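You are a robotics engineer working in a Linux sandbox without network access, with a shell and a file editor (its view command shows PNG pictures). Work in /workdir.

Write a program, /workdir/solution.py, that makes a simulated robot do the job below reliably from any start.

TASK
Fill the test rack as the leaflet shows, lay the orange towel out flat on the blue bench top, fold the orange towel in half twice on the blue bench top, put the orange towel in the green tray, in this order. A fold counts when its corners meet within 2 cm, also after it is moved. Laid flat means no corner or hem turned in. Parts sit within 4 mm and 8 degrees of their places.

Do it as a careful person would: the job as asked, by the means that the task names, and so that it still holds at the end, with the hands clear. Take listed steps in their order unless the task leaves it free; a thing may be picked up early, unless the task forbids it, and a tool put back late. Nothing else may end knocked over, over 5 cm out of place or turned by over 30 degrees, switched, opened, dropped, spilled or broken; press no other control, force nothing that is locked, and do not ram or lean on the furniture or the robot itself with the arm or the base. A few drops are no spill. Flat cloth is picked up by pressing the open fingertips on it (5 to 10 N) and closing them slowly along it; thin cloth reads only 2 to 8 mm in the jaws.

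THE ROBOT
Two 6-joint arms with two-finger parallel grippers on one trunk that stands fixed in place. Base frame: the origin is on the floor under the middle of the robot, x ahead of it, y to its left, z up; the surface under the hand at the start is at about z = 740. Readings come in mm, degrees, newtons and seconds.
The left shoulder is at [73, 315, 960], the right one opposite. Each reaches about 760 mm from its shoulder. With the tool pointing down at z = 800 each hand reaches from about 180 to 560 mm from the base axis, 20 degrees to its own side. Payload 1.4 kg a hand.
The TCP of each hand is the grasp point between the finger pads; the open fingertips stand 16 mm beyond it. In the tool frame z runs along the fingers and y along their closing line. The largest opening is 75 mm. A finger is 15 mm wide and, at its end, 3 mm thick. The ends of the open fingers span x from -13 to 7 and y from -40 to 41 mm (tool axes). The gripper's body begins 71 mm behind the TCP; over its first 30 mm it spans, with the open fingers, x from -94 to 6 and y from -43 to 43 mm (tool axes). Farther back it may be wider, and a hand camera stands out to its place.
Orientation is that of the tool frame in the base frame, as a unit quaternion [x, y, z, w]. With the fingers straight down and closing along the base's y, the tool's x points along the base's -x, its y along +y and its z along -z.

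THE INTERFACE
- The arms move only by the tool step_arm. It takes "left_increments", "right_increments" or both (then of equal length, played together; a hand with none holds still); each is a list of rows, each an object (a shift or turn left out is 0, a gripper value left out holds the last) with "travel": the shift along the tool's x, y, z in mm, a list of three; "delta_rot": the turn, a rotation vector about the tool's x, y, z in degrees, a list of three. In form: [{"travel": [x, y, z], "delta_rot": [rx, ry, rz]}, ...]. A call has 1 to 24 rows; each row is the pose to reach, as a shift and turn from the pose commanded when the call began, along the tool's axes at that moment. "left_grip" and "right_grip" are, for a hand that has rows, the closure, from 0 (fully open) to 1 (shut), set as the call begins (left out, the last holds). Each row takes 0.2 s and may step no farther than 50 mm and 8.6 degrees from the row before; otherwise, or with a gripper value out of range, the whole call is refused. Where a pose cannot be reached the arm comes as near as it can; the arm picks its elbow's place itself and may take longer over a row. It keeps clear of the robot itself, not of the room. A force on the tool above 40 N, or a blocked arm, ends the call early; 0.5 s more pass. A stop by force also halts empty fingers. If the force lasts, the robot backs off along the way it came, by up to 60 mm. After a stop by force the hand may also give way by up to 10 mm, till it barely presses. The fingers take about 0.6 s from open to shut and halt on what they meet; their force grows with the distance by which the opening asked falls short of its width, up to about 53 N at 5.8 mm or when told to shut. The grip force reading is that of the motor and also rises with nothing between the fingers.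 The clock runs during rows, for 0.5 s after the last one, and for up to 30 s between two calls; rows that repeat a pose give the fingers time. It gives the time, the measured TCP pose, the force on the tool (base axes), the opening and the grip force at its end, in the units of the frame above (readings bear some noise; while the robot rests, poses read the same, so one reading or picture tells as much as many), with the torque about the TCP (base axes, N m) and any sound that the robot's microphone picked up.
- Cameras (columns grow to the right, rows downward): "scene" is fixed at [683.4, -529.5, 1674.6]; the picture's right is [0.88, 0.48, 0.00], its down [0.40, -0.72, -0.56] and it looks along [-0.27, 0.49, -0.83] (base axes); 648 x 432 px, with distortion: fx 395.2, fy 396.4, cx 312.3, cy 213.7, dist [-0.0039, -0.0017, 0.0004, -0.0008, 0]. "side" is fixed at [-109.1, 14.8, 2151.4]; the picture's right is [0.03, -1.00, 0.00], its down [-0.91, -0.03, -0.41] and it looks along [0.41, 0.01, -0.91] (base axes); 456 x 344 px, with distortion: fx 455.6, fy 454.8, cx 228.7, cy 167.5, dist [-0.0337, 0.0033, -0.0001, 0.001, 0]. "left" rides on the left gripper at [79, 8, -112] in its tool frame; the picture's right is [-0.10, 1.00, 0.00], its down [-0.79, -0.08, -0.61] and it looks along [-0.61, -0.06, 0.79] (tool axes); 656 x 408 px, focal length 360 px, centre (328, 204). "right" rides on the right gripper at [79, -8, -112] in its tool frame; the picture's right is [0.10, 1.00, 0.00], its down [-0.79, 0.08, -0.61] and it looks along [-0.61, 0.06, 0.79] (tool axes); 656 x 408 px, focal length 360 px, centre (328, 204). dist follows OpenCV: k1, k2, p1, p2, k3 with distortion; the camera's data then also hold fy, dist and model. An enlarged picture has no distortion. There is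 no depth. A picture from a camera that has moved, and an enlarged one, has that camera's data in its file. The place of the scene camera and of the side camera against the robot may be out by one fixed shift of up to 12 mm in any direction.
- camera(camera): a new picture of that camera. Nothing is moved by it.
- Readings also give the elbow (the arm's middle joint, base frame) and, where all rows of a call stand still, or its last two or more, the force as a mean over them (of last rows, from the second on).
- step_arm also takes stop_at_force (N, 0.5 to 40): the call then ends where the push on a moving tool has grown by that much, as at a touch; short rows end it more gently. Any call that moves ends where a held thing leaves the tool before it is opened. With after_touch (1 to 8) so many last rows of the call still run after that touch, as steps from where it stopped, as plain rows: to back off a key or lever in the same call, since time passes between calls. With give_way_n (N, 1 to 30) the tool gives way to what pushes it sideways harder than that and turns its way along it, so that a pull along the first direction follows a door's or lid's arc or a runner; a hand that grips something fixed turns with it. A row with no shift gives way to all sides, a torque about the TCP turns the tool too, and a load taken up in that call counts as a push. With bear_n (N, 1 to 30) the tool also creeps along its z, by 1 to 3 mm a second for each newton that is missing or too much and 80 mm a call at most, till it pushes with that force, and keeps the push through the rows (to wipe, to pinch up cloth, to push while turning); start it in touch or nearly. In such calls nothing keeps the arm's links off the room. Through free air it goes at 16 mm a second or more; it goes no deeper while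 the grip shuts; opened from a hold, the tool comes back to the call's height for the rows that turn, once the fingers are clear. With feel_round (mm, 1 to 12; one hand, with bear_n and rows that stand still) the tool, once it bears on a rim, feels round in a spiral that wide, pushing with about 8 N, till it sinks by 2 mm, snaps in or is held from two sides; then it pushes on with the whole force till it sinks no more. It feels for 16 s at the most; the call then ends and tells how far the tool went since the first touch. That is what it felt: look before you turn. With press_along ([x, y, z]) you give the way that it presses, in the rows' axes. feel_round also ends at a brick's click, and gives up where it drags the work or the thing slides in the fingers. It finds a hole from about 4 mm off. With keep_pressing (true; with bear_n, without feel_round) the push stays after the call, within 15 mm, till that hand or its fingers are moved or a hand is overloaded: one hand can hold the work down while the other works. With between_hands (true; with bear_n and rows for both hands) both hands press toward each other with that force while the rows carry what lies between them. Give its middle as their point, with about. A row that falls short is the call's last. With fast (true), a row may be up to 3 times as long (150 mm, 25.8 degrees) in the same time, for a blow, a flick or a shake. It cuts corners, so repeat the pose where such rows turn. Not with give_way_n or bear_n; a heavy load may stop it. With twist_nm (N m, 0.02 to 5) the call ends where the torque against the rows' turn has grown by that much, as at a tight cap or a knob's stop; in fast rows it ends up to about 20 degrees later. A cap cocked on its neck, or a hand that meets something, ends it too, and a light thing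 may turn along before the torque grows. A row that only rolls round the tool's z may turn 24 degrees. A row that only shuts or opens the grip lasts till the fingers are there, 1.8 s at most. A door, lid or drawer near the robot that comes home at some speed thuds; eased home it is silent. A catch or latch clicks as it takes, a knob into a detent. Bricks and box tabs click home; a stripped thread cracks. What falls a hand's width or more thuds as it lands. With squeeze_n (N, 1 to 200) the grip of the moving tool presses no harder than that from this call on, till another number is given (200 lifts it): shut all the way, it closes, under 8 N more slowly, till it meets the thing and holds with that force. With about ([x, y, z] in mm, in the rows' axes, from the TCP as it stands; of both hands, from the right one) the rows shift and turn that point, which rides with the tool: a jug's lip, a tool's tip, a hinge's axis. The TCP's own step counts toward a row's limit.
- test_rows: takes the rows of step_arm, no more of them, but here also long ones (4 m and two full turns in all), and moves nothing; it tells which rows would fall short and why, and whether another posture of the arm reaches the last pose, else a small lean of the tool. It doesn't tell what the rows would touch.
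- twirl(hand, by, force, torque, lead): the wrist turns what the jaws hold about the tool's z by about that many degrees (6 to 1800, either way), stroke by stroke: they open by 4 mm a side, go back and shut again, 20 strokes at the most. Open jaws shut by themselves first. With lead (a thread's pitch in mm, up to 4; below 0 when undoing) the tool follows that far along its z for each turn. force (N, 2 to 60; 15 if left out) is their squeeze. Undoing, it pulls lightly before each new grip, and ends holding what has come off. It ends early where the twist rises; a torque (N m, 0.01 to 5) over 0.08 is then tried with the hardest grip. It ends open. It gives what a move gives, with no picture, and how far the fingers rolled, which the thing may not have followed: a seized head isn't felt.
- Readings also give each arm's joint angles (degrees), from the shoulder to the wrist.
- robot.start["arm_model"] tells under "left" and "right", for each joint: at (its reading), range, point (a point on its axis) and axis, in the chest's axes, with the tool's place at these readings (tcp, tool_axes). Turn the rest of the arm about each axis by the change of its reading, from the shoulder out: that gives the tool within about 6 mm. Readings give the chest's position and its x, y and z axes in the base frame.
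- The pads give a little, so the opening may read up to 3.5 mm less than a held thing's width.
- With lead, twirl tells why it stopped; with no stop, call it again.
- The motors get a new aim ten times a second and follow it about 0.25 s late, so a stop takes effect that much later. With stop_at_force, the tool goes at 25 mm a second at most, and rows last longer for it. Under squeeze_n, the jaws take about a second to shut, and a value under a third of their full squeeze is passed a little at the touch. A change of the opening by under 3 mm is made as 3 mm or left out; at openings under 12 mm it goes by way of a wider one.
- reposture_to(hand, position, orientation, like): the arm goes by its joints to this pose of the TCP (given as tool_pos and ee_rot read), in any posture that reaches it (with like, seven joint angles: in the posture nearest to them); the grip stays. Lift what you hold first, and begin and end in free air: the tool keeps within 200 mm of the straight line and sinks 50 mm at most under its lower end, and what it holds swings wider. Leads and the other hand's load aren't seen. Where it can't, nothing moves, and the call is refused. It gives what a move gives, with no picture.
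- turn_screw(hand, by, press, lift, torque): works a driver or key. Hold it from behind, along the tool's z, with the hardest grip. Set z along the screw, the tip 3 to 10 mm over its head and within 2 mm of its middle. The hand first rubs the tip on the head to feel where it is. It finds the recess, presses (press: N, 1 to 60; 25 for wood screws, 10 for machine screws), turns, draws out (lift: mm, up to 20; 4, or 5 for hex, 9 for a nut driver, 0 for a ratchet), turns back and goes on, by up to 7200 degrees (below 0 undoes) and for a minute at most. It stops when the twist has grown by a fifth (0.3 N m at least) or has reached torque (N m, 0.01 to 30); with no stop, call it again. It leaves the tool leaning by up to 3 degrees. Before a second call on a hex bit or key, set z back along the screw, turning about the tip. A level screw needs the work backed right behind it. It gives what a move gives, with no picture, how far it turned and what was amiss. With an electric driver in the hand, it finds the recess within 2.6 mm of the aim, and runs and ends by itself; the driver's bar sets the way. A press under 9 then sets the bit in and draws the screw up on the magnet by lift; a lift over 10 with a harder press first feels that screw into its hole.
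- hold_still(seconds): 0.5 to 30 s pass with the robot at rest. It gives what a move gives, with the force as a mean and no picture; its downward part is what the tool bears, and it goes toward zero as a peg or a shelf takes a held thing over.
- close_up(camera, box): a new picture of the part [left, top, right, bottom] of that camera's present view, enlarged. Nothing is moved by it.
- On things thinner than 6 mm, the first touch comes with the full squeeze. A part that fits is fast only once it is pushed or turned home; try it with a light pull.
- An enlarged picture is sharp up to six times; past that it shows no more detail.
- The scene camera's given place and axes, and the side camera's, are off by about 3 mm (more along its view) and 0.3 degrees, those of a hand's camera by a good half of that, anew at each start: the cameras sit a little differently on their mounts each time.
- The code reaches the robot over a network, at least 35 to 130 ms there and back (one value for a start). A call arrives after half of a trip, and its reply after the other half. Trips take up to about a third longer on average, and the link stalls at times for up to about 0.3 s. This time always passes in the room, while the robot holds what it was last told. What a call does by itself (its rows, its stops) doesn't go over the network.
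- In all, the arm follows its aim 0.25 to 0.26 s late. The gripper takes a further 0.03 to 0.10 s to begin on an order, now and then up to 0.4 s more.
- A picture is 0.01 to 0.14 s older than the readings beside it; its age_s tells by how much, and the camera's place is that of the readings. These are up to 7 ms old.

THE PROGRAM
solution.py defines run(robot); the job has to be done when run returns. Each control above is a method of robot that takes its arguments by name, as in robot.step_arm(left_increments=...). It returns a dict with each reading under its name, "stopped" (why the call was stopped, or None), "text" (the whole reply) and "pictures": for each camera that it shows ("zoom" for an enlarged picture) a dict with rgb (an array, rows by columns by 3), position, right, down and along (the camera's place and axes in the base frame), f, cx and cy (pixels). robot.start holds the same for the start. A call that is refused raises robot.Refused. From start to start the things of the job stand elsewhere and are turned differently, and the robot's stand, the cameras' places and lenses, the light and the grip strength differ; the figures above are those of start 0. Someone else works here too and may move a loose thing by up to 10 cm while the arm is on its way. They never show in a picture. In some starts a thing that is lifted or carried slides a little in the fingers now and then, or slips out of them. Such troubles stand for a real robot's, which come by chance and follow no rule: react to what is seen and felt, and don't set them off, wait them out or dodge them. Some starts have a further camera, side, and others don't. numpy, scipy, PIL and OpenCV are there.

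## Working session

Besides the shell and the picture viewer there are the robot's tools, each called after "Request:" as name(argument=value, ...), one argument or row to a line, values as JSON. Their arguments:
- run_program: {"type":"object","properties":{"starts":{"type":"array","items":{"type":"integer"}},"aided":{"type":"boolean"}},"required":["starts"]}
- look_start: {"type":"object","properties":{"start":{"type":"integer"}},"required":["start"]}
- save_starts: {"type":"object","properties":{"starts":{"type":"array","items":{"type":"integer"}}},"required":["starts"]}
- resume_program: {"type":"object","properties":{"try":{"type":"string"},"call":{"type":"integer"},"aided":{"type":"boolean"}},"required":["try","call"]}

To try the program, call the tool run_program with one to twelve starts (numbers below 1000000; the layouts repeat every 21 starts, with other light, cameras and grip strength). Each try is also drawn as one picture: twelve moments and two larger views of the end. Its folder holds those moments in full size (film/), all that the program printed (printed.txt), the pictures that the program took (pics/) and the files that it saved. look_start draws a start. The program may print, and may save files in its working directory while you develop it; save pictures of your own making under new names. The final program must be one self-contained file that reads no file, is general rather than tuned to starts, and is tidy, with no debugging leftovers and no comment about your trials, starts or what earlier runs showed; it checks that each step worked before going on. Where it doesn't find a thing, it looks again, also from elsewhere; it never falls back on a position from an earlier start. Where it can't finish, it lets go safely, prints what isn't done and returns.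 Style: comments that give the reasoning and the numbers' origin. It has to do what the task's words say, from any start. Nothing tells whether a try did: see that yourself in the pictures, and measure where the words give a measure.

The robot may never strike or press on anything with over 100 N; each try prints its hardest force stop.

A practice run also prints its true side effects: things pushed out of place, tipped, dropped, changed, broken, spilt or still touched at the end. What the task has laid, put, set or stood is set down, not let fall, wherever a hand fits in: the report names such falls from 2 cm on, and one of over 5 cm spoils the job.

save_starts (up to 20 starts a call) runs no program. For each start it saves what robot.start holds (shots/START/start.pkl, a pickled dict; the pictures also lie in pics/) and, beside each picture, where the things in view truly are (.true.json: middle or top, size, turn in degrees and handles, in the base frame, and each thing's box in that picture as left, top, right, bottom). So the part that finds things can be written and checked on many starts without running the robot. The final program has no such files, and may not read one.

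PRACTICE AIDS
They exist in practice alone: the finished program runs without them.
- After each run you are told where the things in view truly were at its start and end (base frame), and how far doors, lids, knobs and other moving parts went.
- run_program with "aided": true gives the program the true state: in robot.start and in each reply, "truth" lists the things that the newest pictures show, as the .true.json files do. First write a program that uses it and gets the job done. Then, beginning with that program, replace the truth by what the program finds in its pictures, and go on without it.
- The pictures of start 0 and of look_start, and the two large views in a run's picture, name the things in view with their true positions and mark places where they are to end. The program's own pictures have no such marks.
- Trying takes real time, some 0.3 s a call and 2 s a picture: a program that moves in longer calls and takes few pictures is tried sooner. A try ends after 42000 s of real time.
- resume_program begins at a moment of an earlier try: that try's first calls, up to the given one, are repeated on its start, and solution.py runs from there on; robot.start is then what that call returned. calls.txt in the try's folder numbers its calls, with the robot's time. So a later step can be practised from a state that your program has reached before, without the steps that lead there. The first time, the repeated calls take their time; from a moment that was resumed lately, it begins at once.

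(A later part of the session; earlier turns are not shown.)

```bash
cd /workdir; for d in runs/017_*; do echo $d; grep -E 'FOLD|MOVE|RECT (fold|tray)|CHECKPOINT f|\] tray' $d/say.txt | cut -c1-190; done
```

```text
runs/017_start105
[75 154s] tray [ 531. -352.  740.] 0.0 [195. 249.]
[331 660s] CHECKPOINT flat
[331 660s] FOLD1 2
[361 719s] RECT fold1 [378.3  28. ] -1 [154.5 407.1] area 0.527 true [397  13 397  11] 0.5 pairs [[5, 0], [11, 0], [3, 397], [9, 397]] max 397
[361 719s] CHECKPOINT fold1
[361 719s] FOLD2 68 48 13 55
[380 756s] RECT fold2 [413.5 189.1] -50 [161.  217.6] area 0.292 true [34 34 69 10] 0.29 pairs [[7, -6], [22, 26], [7, 34], [22, 66]] max 70
[380 756s] CHECKPOINT fold2
runs/017_start106
[73 150s] tray [ 632. -349.  740.] 0.0 [193. 247.]
[279 608s] CHECKPOINT flat
[279 608s] FOLD1 4
[308 669s] RECT fold1 [475.4  40. ] -1 [156.9 403.3] area 0.512 true [397  12 393  14] 0.5 pairs [[5, 4], [8, 0], [7, 397], [10, 393]] max 397
[308 669s] CHECKPOINT fold1
[308 669s] FOLD2 35 48 7.5 55
[329 712s] RECT fold2 [471.7 153.8] -31 [152.9 219.8] area 0.28 true [21 47 41 23] 0.28 pairs [[4, 9], [44, 17], [-14, 16], [26, 24]] max 47
[329 712s] CHECKPOINT fold2
[334 726s] tray [ 634.5 -432.5  740. ] -88.09084749221802 [ 81.3 193.8]
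[336 729s] tray [ 717.8 -372.4  740. ] -7.125015258789062 [ 46.9 204.2]
[338 733s] tray [ 587. -316.  740.] 0.0 [103. 181.]
[340 735s] tray [ 632. -349.  740.] 0.0 [193. 247.]
[340 735s] MOVE 15 0 70
[362 778s] RECT tray [ 620.4 -381.3] -12 [162.  222.6] area 0.271 true [20 46 51 25] 0.25 pairs [[10, 17], [15, 44], [10, 18], [15, 45]] max 67
runs/017_start107
[75 162s] tray [ 479. -199.  740.] 0.0 [195. 243.]
[223 463s] CHECKPOINT flat
[223 463s] FOLD1 2
[252 522s] RECT fold1 [356.2 180.9] 1 [152.3 408.6] area 0.52 true [397  11 395  15] 0.49 pairs [[-14, 2], [-11, 0], [8, 397], [11, 395]] max 397
[252 522s] CHECKPOINT fold1
[252 522s] FOLD2 100 48 13 55
runs/017_start108
[75 161s] tray [ 482.9 -379.8  740. ] -56.611488342285156 [153.1 186.2]
[77 164s] tray [ 478. -301.  740.] 0.0 [193. 247.]
[173 370s] CHECKPOINT flat
[173 370s] FOLD1 4
runs/017_start109
[76 154s] tray [ 581. -300.  740.] 0.0 [191. 249.]
runs/017_start110
[74 154s] tray [ 530. -349.  740.] 0.0 [193. 247.]
[336 709s] CHECKPOINT flat
[336 709s] FOLD1 2
[365 764s] RECT fold1 [375.1  13.4] -2 [154.8 406.9] area 0.521 true [396  11 397  14] 0.51 pairs [[-11, 2], [-11, 1], [-13, -396], [-13, -397]] max 398
[365 764s] CHECKPOINT fold1
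[365 764s] FOLD2 100 48 7.5 55
runs/017_start112
[76 156s] tray [ 582. -298.  740.] 0.0 [193. 249.]
runs/017_start115
[82 174s] tray [ 479. -303.  740.] 0.0 [191. 243.]
[146 304s] CHECKPOINT flat
[146 304s] FOLD1 2
[175 360s] RECT fold1 [364.4  95.2] -1 [158.8 398. ] area 0.514 true [396  13 395   9] 0.5 pairs [[8, 0], [13, -1], [11, 396], [16, 395]] max 396
[175 360s] CHECKPOINT fold1
[175 360s] FOLD2 68 56 13 55
[195 398s] RECT fold2 [397.5 179.5] -45 [165.  211.7] area 0.286 true [53 41 35 20] 0.28 pairs [[20, -2], [38, -16], [-21, 49], [-3, 35]] max 65
[195 398s] CHECKPOINT fold2
[200 414s] tray [ 477.2 -340.   740. ] -89.19307059049608 [167.4 193.3]
[202 417s] tray [ 478. -302.  740.] 0.0 [193. 245.]
[202 417s] MOVE 30 15 56
runs/017_start118
[83 177s] tray [ 447.2 -251.7  740. ] -66.03750991821289 [ 92.4 200.4]
[85 181s] tray [ 431. -153.  740.] 0.0 [191. 247.]
runs/017_start119
[73 154s] tray [ 530. -248.  740.] 0.0 [193. 245.]
runs/017_start121
[78 166s] tray [ 466.4 -372.2  740. ] -67.93210029602051 [157.7 176. ]
[80 169s] tray [ 478. -299.  740.] 0.0 [193. 247.]
[266 547s] CHECKPOINT flat
[266 547s] FOLD1 0
[295 602s] RECT fold1 [355.  73.] -1 [154.  405.1] area 0.524 true [397  13 396  10] 0.5 pairs [[9, 0], [12, -1], [7, 397], [10, 396]] max 397
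[295 602s] CHECKPOINT fold1
[295 602s] FOLD2 68 56 13 55
[314 639s] RECT fold2 [396.5 169.5] -45 [166.5 210.3] area 0.293 true [49 46 63 17] 0.28 pairs [[16, -7], [42, 20], [-34, 36], [-8, 63]] max 66
[314 639s] CHECKPOINT fold2
[382 775s] CHECKPOINT flat
[382 775s] FOLD1 4
[411 830s] RECT fold1 [354.1  67.9] -3 [151.6 405.2] area 0.522 true [398  20 395   9] 0.49 pairs [[7, 0], [17, -3], [5, 398], [15, 395]] max 398
[411 830s] CHECKPOINT fold1
[411 830s] FOLD2 100 56 13 55
runs/017_start124
[84 175s] tray [ 582. -301.  740.] 0.0 [193. 247.]
[265 541s] CHECKPOINT flat
[265 541s] FOLD1 2
[294 598s] RECT fold1 [418.  79.] 0 [153. 403.] area 0.515 true [396   7 397  13] 0.51 pairs [[-12, 0], [-5, 1], [4, 396], [11, 397]] max 397
[294 598s] CHECKPOINT fold1
[294 598s] FOLD2 100 48 7.5 55
```

```bash
cd /workdir; ls; wc -l src/*.py exp/*.py; cat src/85_fold.py
```

```text
__pycache__
build.sh
exp
pics
runs
shots
solution.py
src
src_016
start0
tools
v
   171 src/00_head.py
   257 src/10_vision.py
   284 src/20_motion.py
    66 src/30_calibrate.py
   149 src/40_items.py
   355 src/50_bench.py
   280 src/60_rack.py
   386 src/70_cloth.py
   188 src/80_towel.py
   112 src/85_fold.py
     6 src/90_run.py
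    75 exp/base.py
    85 exp/dev.py
    41 exp/e1.py
    21 exp/e2.py
    54 exp/e3.py
    17 exp/e4.py
    58 exp/rackfit.py
    11 exp/t1.py
   100 exp/t2.py
   111 exp/t3.py
    71 exp/t4.py
    48 exp/t5.py
    46 exp/tw.py
  2992 total
# ------------------------------------------------------------------ folding

def pose_at(spot, yaw, tilt=0.0, lean=0.0):
    """The pose with the fingertips at a spot; a tilt takes the hand to its right."""
    return touching(spot, rot_z(yaw) @ rot_x(tilt) @ tool_axes(0, lean))


def steady_poses(bench, hand, *stations):
    """Poses for the spot of a pinch and the stations after it, all with the same
    least lean that reaches them: a change of lean on the way would twist the towel."""
    arm = bench.rig.arms[hand]
    for lean in range(0, 45, 2):
        poses = [pose_at(*station, lean=lean) for station in stations]
        needed = poses + [shifted(poses[0], -give(hand, poses[0], PRESS) * UP), look_from(poses[0])]
        if all(arm.reaches(pose, 1.5) for pose in needed):
            return poses
    raise Trouble(f"the {hand} hand can't reach the towel where it lies")


def look_at_spot(bench, hand, pose, z, back=100):
    """The towel's outline as a hand sees it from just before a pinch.  What
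    is left of the hand's errors is then the same in the look and the pinch."""
    bench.travel(hand, shifted(pose, -back * pose[1][:, 2]), MAX_OPENING)
    return Outline(bench, z).add(bench.rig.look(hand), in_the_open=True)


def hem_spot(outline, first, second, inset, shift):
    """The spot inside the middle of a hem, which may be bowed, and the direction
    into the towel.  The hem's corners are near two points, given clockwise."""
    first, second = outline.tip(first)[0], outline.tip(second)[0]
    along, middle = unit(second - first), (first + second) / 2 + shift[:2]
    inward = along[::-1] * [1, -1]
    hem = outline.border[norm(outline.border - middle) < 60]
    if not len(hem):
        raise Trouble("the towel's hem is not straight")
    hem = hem[abs((hem - middle) @ along).argmin()]
    say("hem", first, second, "bow", round((hem - middle) @ inward), "true", np.int32(tw()["own_corners"]).tolist())  # DEV
    return middle + ((hem - middle) @ inward + inset) * inward, inward


def fold_lengthwise(bench, place, outline, shift):
    """Lift the flat towel by the middles of its short hems and lay it down
    with the fold ahead.  Its own weight then brings the corners together."""
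    poses, ends = {}, {}
    for (hand, side), corners in zip(SIDE.items(), outline.corners().reshape(2, 2, 2)):
        view = outline
        for looks in range(2):
            spot, inward = hem_spot(view, *corners, 22, shift * X)
            poses[hand], ends[hand] = steady_poses(
                bench, hand, (flat(spot, BENCH_Z + LAYER), heading(inward)),
                (flat([place[0] + 20, spot[1] + 2 * side], BENCH_Z + 20), -90 * side))
            if not looks:
                view = look_at_spot(bench, hand, poses[hand], BENCH_Z + LAYER / 2)
    if len(pinch(bench, poses, 56)) < 2:
        raise Trouble("the hands do not catch the towel's hems")
    after_pinch(bench, poses)  # DEV
    hang(bench, ends, X, 135, 190, step=20)
    draw_out(bench, ends, X, 135, 190)
    let_go(bench, list(SIDE), 56)


def packet_place(bench, x, yaw, tilt):
    """Where the second fold is to lie: as far right as the tilted left hand has room."""
    for ahead, y in itertools.product(range(0, 100, 10), range(60, 240, 10)):
        pose = pose_at(np.array([x + ahead, y, BENCH_Z + 30]), yaw, tilt)
        if all(bench.rig.arms["left"].reaches(end, 3) and bench.room("left", end, 45) > 10
               for end in (pose, shifted(pose, -45 * pose[1][:, 2]))):
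            return fingertips_of(pose)
    raise Trouble("there is no room for the second fold")


def fold_across(bench, place, outline, shift, inset, opening, force, tilt):
    """Lift the strip by its middle and lay it down with the fold to the right."""
    corners, yaw = outline.corners()[[3, 0]], -35
    end, way = packet_place(bench, place[0] - 120 + inset, yaw, tilt), -rot_z(yaw)[:, 1]
    for looks in range(2):
        spot, inward = hem_spot(outline, *corners, inset, shift * Y)
        pose, last = steady_poses(bench, "left", (flat(spot, BENCH_Z + 2 * LAYER), heading(inward)), (end, yaw, tilt))
        if not looks:
            outline = look_at_spot(bench, "left", pose, BENCH_Z + LAYER, 170)
    if not pinch(bench, {"left": pose}, opening, force):
        raise Trouble("the left hand does not catch the folded towel")
    after_pinch(bench, ["left"])  # DEV
    ends = {"left": tilted(last, way, -tilt)}
    hang(bench, ends, way, 210, 280, step=25)
    draw_out(bench, ends, way, 210, 280, tilt)
    let_go(bench, ["left"], 40)


def move_packet(bench, outline, tray, tilt, last_tilt, opening):
    """Take the packet by its second fold, with one finger on the bench beyond it
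    so that all layers are caught, and lay it down in the tray."""
    end, way = placed(tray, np.array([0, -87, 34])), -tray[1][:, 1]
    for looks in range(2):
        box, sides = outline.rectangle()
        local = placed(inverse(box), flat(outline.border))
        fold = local[abs(local[:, 0]) < 12, 1].min()
        spot = placed(box, [0, fold - 8, 0] + opening / 2 * rot_x(tilt)[:, 1])
        pose, last = steady_poses(bench, "right", (spot, heading(box[1][:, 0]), tilt), (end, heading(tray[1][:, 0]), last_tilt))
        if not looks:
            outline = look_at_spot(bench, "right", pose, BENCH_Z + 2 * LAYER, 150)
    say("packet", box[0], sides, "spot", spot)  # DEV
    if not pinch(bench, {"right": pose}, opening):
        raise Trouble("the right hand does not catch the folded towel")
    after_pinch(bench, ["right"])  # DEV
    back = -box[1][:, 1]
    carry(bench, {"right": behind(pose, back, 60, 130)}, {"right": behind(pose, back, 110, 230)}, step=25, free=False)
    carry(bench, {"right": behind(last, way, 270, 225)}, step=25, free=False)
    draw_out(bench, {"right": last}, way, 195, 270)
    let_go(bench, ["right"], 45)
```

```bash
cd /workdir; cat exp/t5.py; cat exp/dev.py; cat build.sh
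```

```text
import os, random
R = random.Random(os.urandom(4))
def corners(): return np.array(tw()['own_corners'])
def pairs():
    c = corners(); return 'pairs', [np.int32((c[a] - c[b])[:2]).tolist() for a, b in ((0, 3), (1, 2), (0, 1), (3, 2))]
def spread_of():
    c = corners()[:, :2]; return round(norm(c[:, None] - c).max())
def report(bench, o, tag):
    r, sides = o.rectangle(); note('look-' + tag); snap(tag); c = corners()
    say('RECT', tag, r[0][:2], round(heading(r[1][:, 0])), sides, 'area', round(o.share, 3), 'true', np.int32(norm(c - np.roll(c, -1, 0))), tw()['lies_open'], *(pairs() + ('max', spread_of()) if tag != 'flat' else ()))
def after_pinch(bench, hands):
    for h in hands: bench.rig.look(h); note('pinched')
    snap('took')
def peek(bench, hand, point, yaws, tag):
    for yaw in yaws:
        for lean in (20, 28, 36):
            pose = shifted(touching(flat(point), tool_axes(yaw, lean)), 0); pose = shifted(pose, -70 * pose[1][:, 2] + 25 * UP)
            if bench.rig.arms[hand].reaches(pose, 2) and bench.room(hand, pose) > 10:
                bench.travel(hand, pose, 75); bench.rig.look(hand); note('peek-' + tag); break
def late(): return time.time() - DEV['t0'] > DEV['limit']
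def trouble(t): say('TROUBLE', t if isinstance(t, Trouble) else traceback.format_exc()[-600:])
def within(idx, lim): return all(norm(np.array(pairs()[1][k], float)) < lim for k in idx)
def folds(bench, place, o):
    shift = R.choice([0, 2, 4]); say('FOLD1', shift)
    fold_lengthwise(bench, place, o, shift); o = look_over(bench, 2); report(bench, o, 'fold1'); keep('fold1', o=o, place=place)
    if not within((0, 1), 45): return
    v = R.choice([35, 68, 100]), R.choice([48, 56]), R.choice([7.5, 13]), 55; say('FOLD2', *v)
    fold_across(bench, place, o, 0, *v); o = look_over(bench, 4); report(bench, o, 'fold2'); keep('fold2', o=o, place=place)
    peek(bench, 'left', box_corners(*o.rectangle())[0], [-60], 'fold2')
    if not within(range(4), 60): return
    tray = see_tray(bench); say('true tray', truth('green tray'))
    v = R.choice([(15, 0), (30, 15), (30, 30)]) + (R.choice([56, 70]),); say('MOVE', *v); DEV['mid'] = tray[0] + [0, 100, 60]
    move_packet(bench, o, tray, *v); o = look_over(bench, 5); report(bench, o, 'tray')
def towel(bench):
    try: see_tray(bench); bench.park('right')
    except Exception as t: trouble(t)
    place = work_place(bench); DEV['place'] = place; say('place', place)
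    while not late():
        DEV['mid'] = place + 60 * UP
        try:
            o = spread_towel(bench, place)
            if o: keep('flat', o=o, place=place); folds(bench, place, o)
        except Exception as t:
            trouble(t); put_down(bench, place)
def main(robot):
    bench = quick(robot); DEV.update(bench=bench, limit=4500)
    keep('racked'); towel(bench)


# ---- dev only
import pickle, time, traceback
np.set_printoptions(precision=1, suppress=True, linewidth=200)
LOG = []
class Logged:
    def __init__(s, robot):
        s.r = robot; s.start = robot.start; s.Refused = robot.Refused; s.t0 = time.time()
        LOG.append(dict(call='start', args={}, reply=dict(robot.start)))
    def __getattr__(s, name):
        def f(**k):
            try: r = getattr(s.r, name)(**k)
            except s.r.Refused as e:
                LOG.append(dict(call=name, args=k, refused=str(e))); raise
            q = dict(r)
            if q.get('pictures'): q['pictures'] = {c: dict(p, rgb=cv2.imencode('.jpg', p['rgb'], [cv2.IMWRITE_JPEG_QUALITY, 96, cv2.IMWRITE_JPEG_SAMPLING_FACTOR, cv2.IMWRITE_JPEG_SAMPLING_FACTOR_444])[1].tobytes()) for c, p in q['pictures'].items()}
            LOG.append(dict(call=name, args=k, reply=q)); return r
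        return f
def ncalls(): return sum(1 for l in LOG if 'reply' in l) - 1
def note(tag, **k):
    LOG.append(dict(note=tag, n=ncalls(), **k))
def say(*a):
    t = [l['reply']['time'] for l in LOG if 'reply' in l and 'time' in l['reply']][-1]
    with open('say.txt', 'a') as f: print(f'[{ncalls()} {t:.0f}s]', *a, file=f)
def truth(name):
    return [t for t in LOG[0]['reply']['truth'] if name in t['name']]
def run(robot):
    try: main(Logged(robot))
    except Exception:
        say(traceback.format_exc()[-900:]); print(traceback.format_exc().splitlines()[-1][:150])
    finally:
        pickle.dump(LOG, open('log.pkl', 'wb'))
DEV = {}
def snap(tag, cam=None):
    rig = DEV.get('rig')
    if rig is None: return
    for cam in ([cam] if cam else list(rig.fixed)[:DEV.get('cams', 1)]):
        c = DEV.get('mid', np.array([450, 150, 800.]))
        rig.look(cam, c + np.array([(x, y, z) for x in (-220, 220) for y in (-280, 280) for z in (-60, 200 if tag == 'hang' else 0)])); note('snap-' + tag)
    t = tw()
    say('snap', tag, np.int32(t['own_corners']).tolist(), t['lies_open'], 'w', [a.width for a in rig.arms.values()], 'wall', int(time.time() - DEV['t0']))
def tw():
    for l in LOG[::-1]:
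        for t in (l.get('reply') or {}).get('truth') or []:
            if t['name'] == 'orange towel': return t
def clear(bench):
    rig = bench.rig; h = 'left'
    items = {tuple(t['centre']): t for t in LOG[0]['reply']['truth'] if t['name'].startswith('sample') or 'bottle' in t['name']}
    b = truth('blue bench')[0]['top']; bench.park('right')
    for c, t in sorted(items.items(), key=lambda a: -a[0][1]):
        c = np.array(c); yaw = heading(c - shoulder(h))
        if 'vial' in t['name']: yaw = yaw + wrap(t['yaw'] - yaw, 90)
        if c[1] > b[1] + 500: continue
        try:
            if c[0] < 300: yaw += 90 if yaw < 0 else -90
            g = leaning(bench, h, (at_height(c, 780), tool_axes(yaw))); up = shifted(g, 100 * UP)
            bench.travel(h, up, 52); carry(bench, {h: g}, step=45); rig.grip([h], 0, 1)
            d = np.array([max(b[0] - 420, 130), max(b[1] + 500, 600), 900.]) if b[0] > 540 else np.array([200, b[1] + 700, 900.])
            carry(bench, {h: up}, step=45); bench.travel(h, (d, tool_axes(70))); rig.grip([h], 50, 1)
        except Trouble as t:
            say('clear', c, t); rig.jump(h, PARKED[h]); rig.grip([h], 50, 1)
def quick(robot):
    bench = Bench(Rig(robot)); DEV.update(rig=bench.rig, t0=time.time())
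    bench.get_ready(); say("rack", bench.rack[0], *[arm.errors for arm in bench.rig.arms.values()])
    bench.survey('left', lambda: True); bench.items = []; bench.place_leaflet()
    bench.racked = {hole: Item(kind, (flat(hole, -22), np.eye(3))) for kind, hole in STEPS}
    clear(bench); bench.park('left')
    return bench

class Saver(pickle.Pickler):
    def persistent_id(s, o): return o.__name__ if isinstance(o, type) and globals().get(o.__name__) is o else None
class Loader(pickle.Unpickler):
    def persistent_load(s, n): return globals()[n]
def keep(tag, **k):
    "checkpoint for resume_program"
    b = DEV['bench']; r = b.rig.robot; b.rig.robot = None
    try:
        with open(f'cp{ncalls() + DEV.get("base", 0)}.pkl', 'wb') as f: Saver(f).dump(dict(bench=b, tints=BENCH_TINTS, tag=tag, **k))
        say('CHECKPOINT', tag)
    except Exception as e: say('no checkpoint', e)
    b.rig.robot = r
def restore(robot, path):
    c = Loader(open(path, 'rb')).load(); b = c['bench']; b.rig.robot = robot; BENCH_TINTS.update(c['tints'])
    DEV.update(rig=b.rig, t0=time.time(), bench=b); return b
#!/bin/bash
# build.sh [exp files...] : dev build; build.sh final : final program
cd /workdir
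if [ "$1" = final ]; then cat src/*.py | grep -v '# DEV$' > solution.py
else (cat src/*.py | sed 's/^def run(robot)/def main(robot)/'; cat exp/dev.py "$@") > solution.py; fi
python3 -m py_compile solution.py && wc -l solution.py
```

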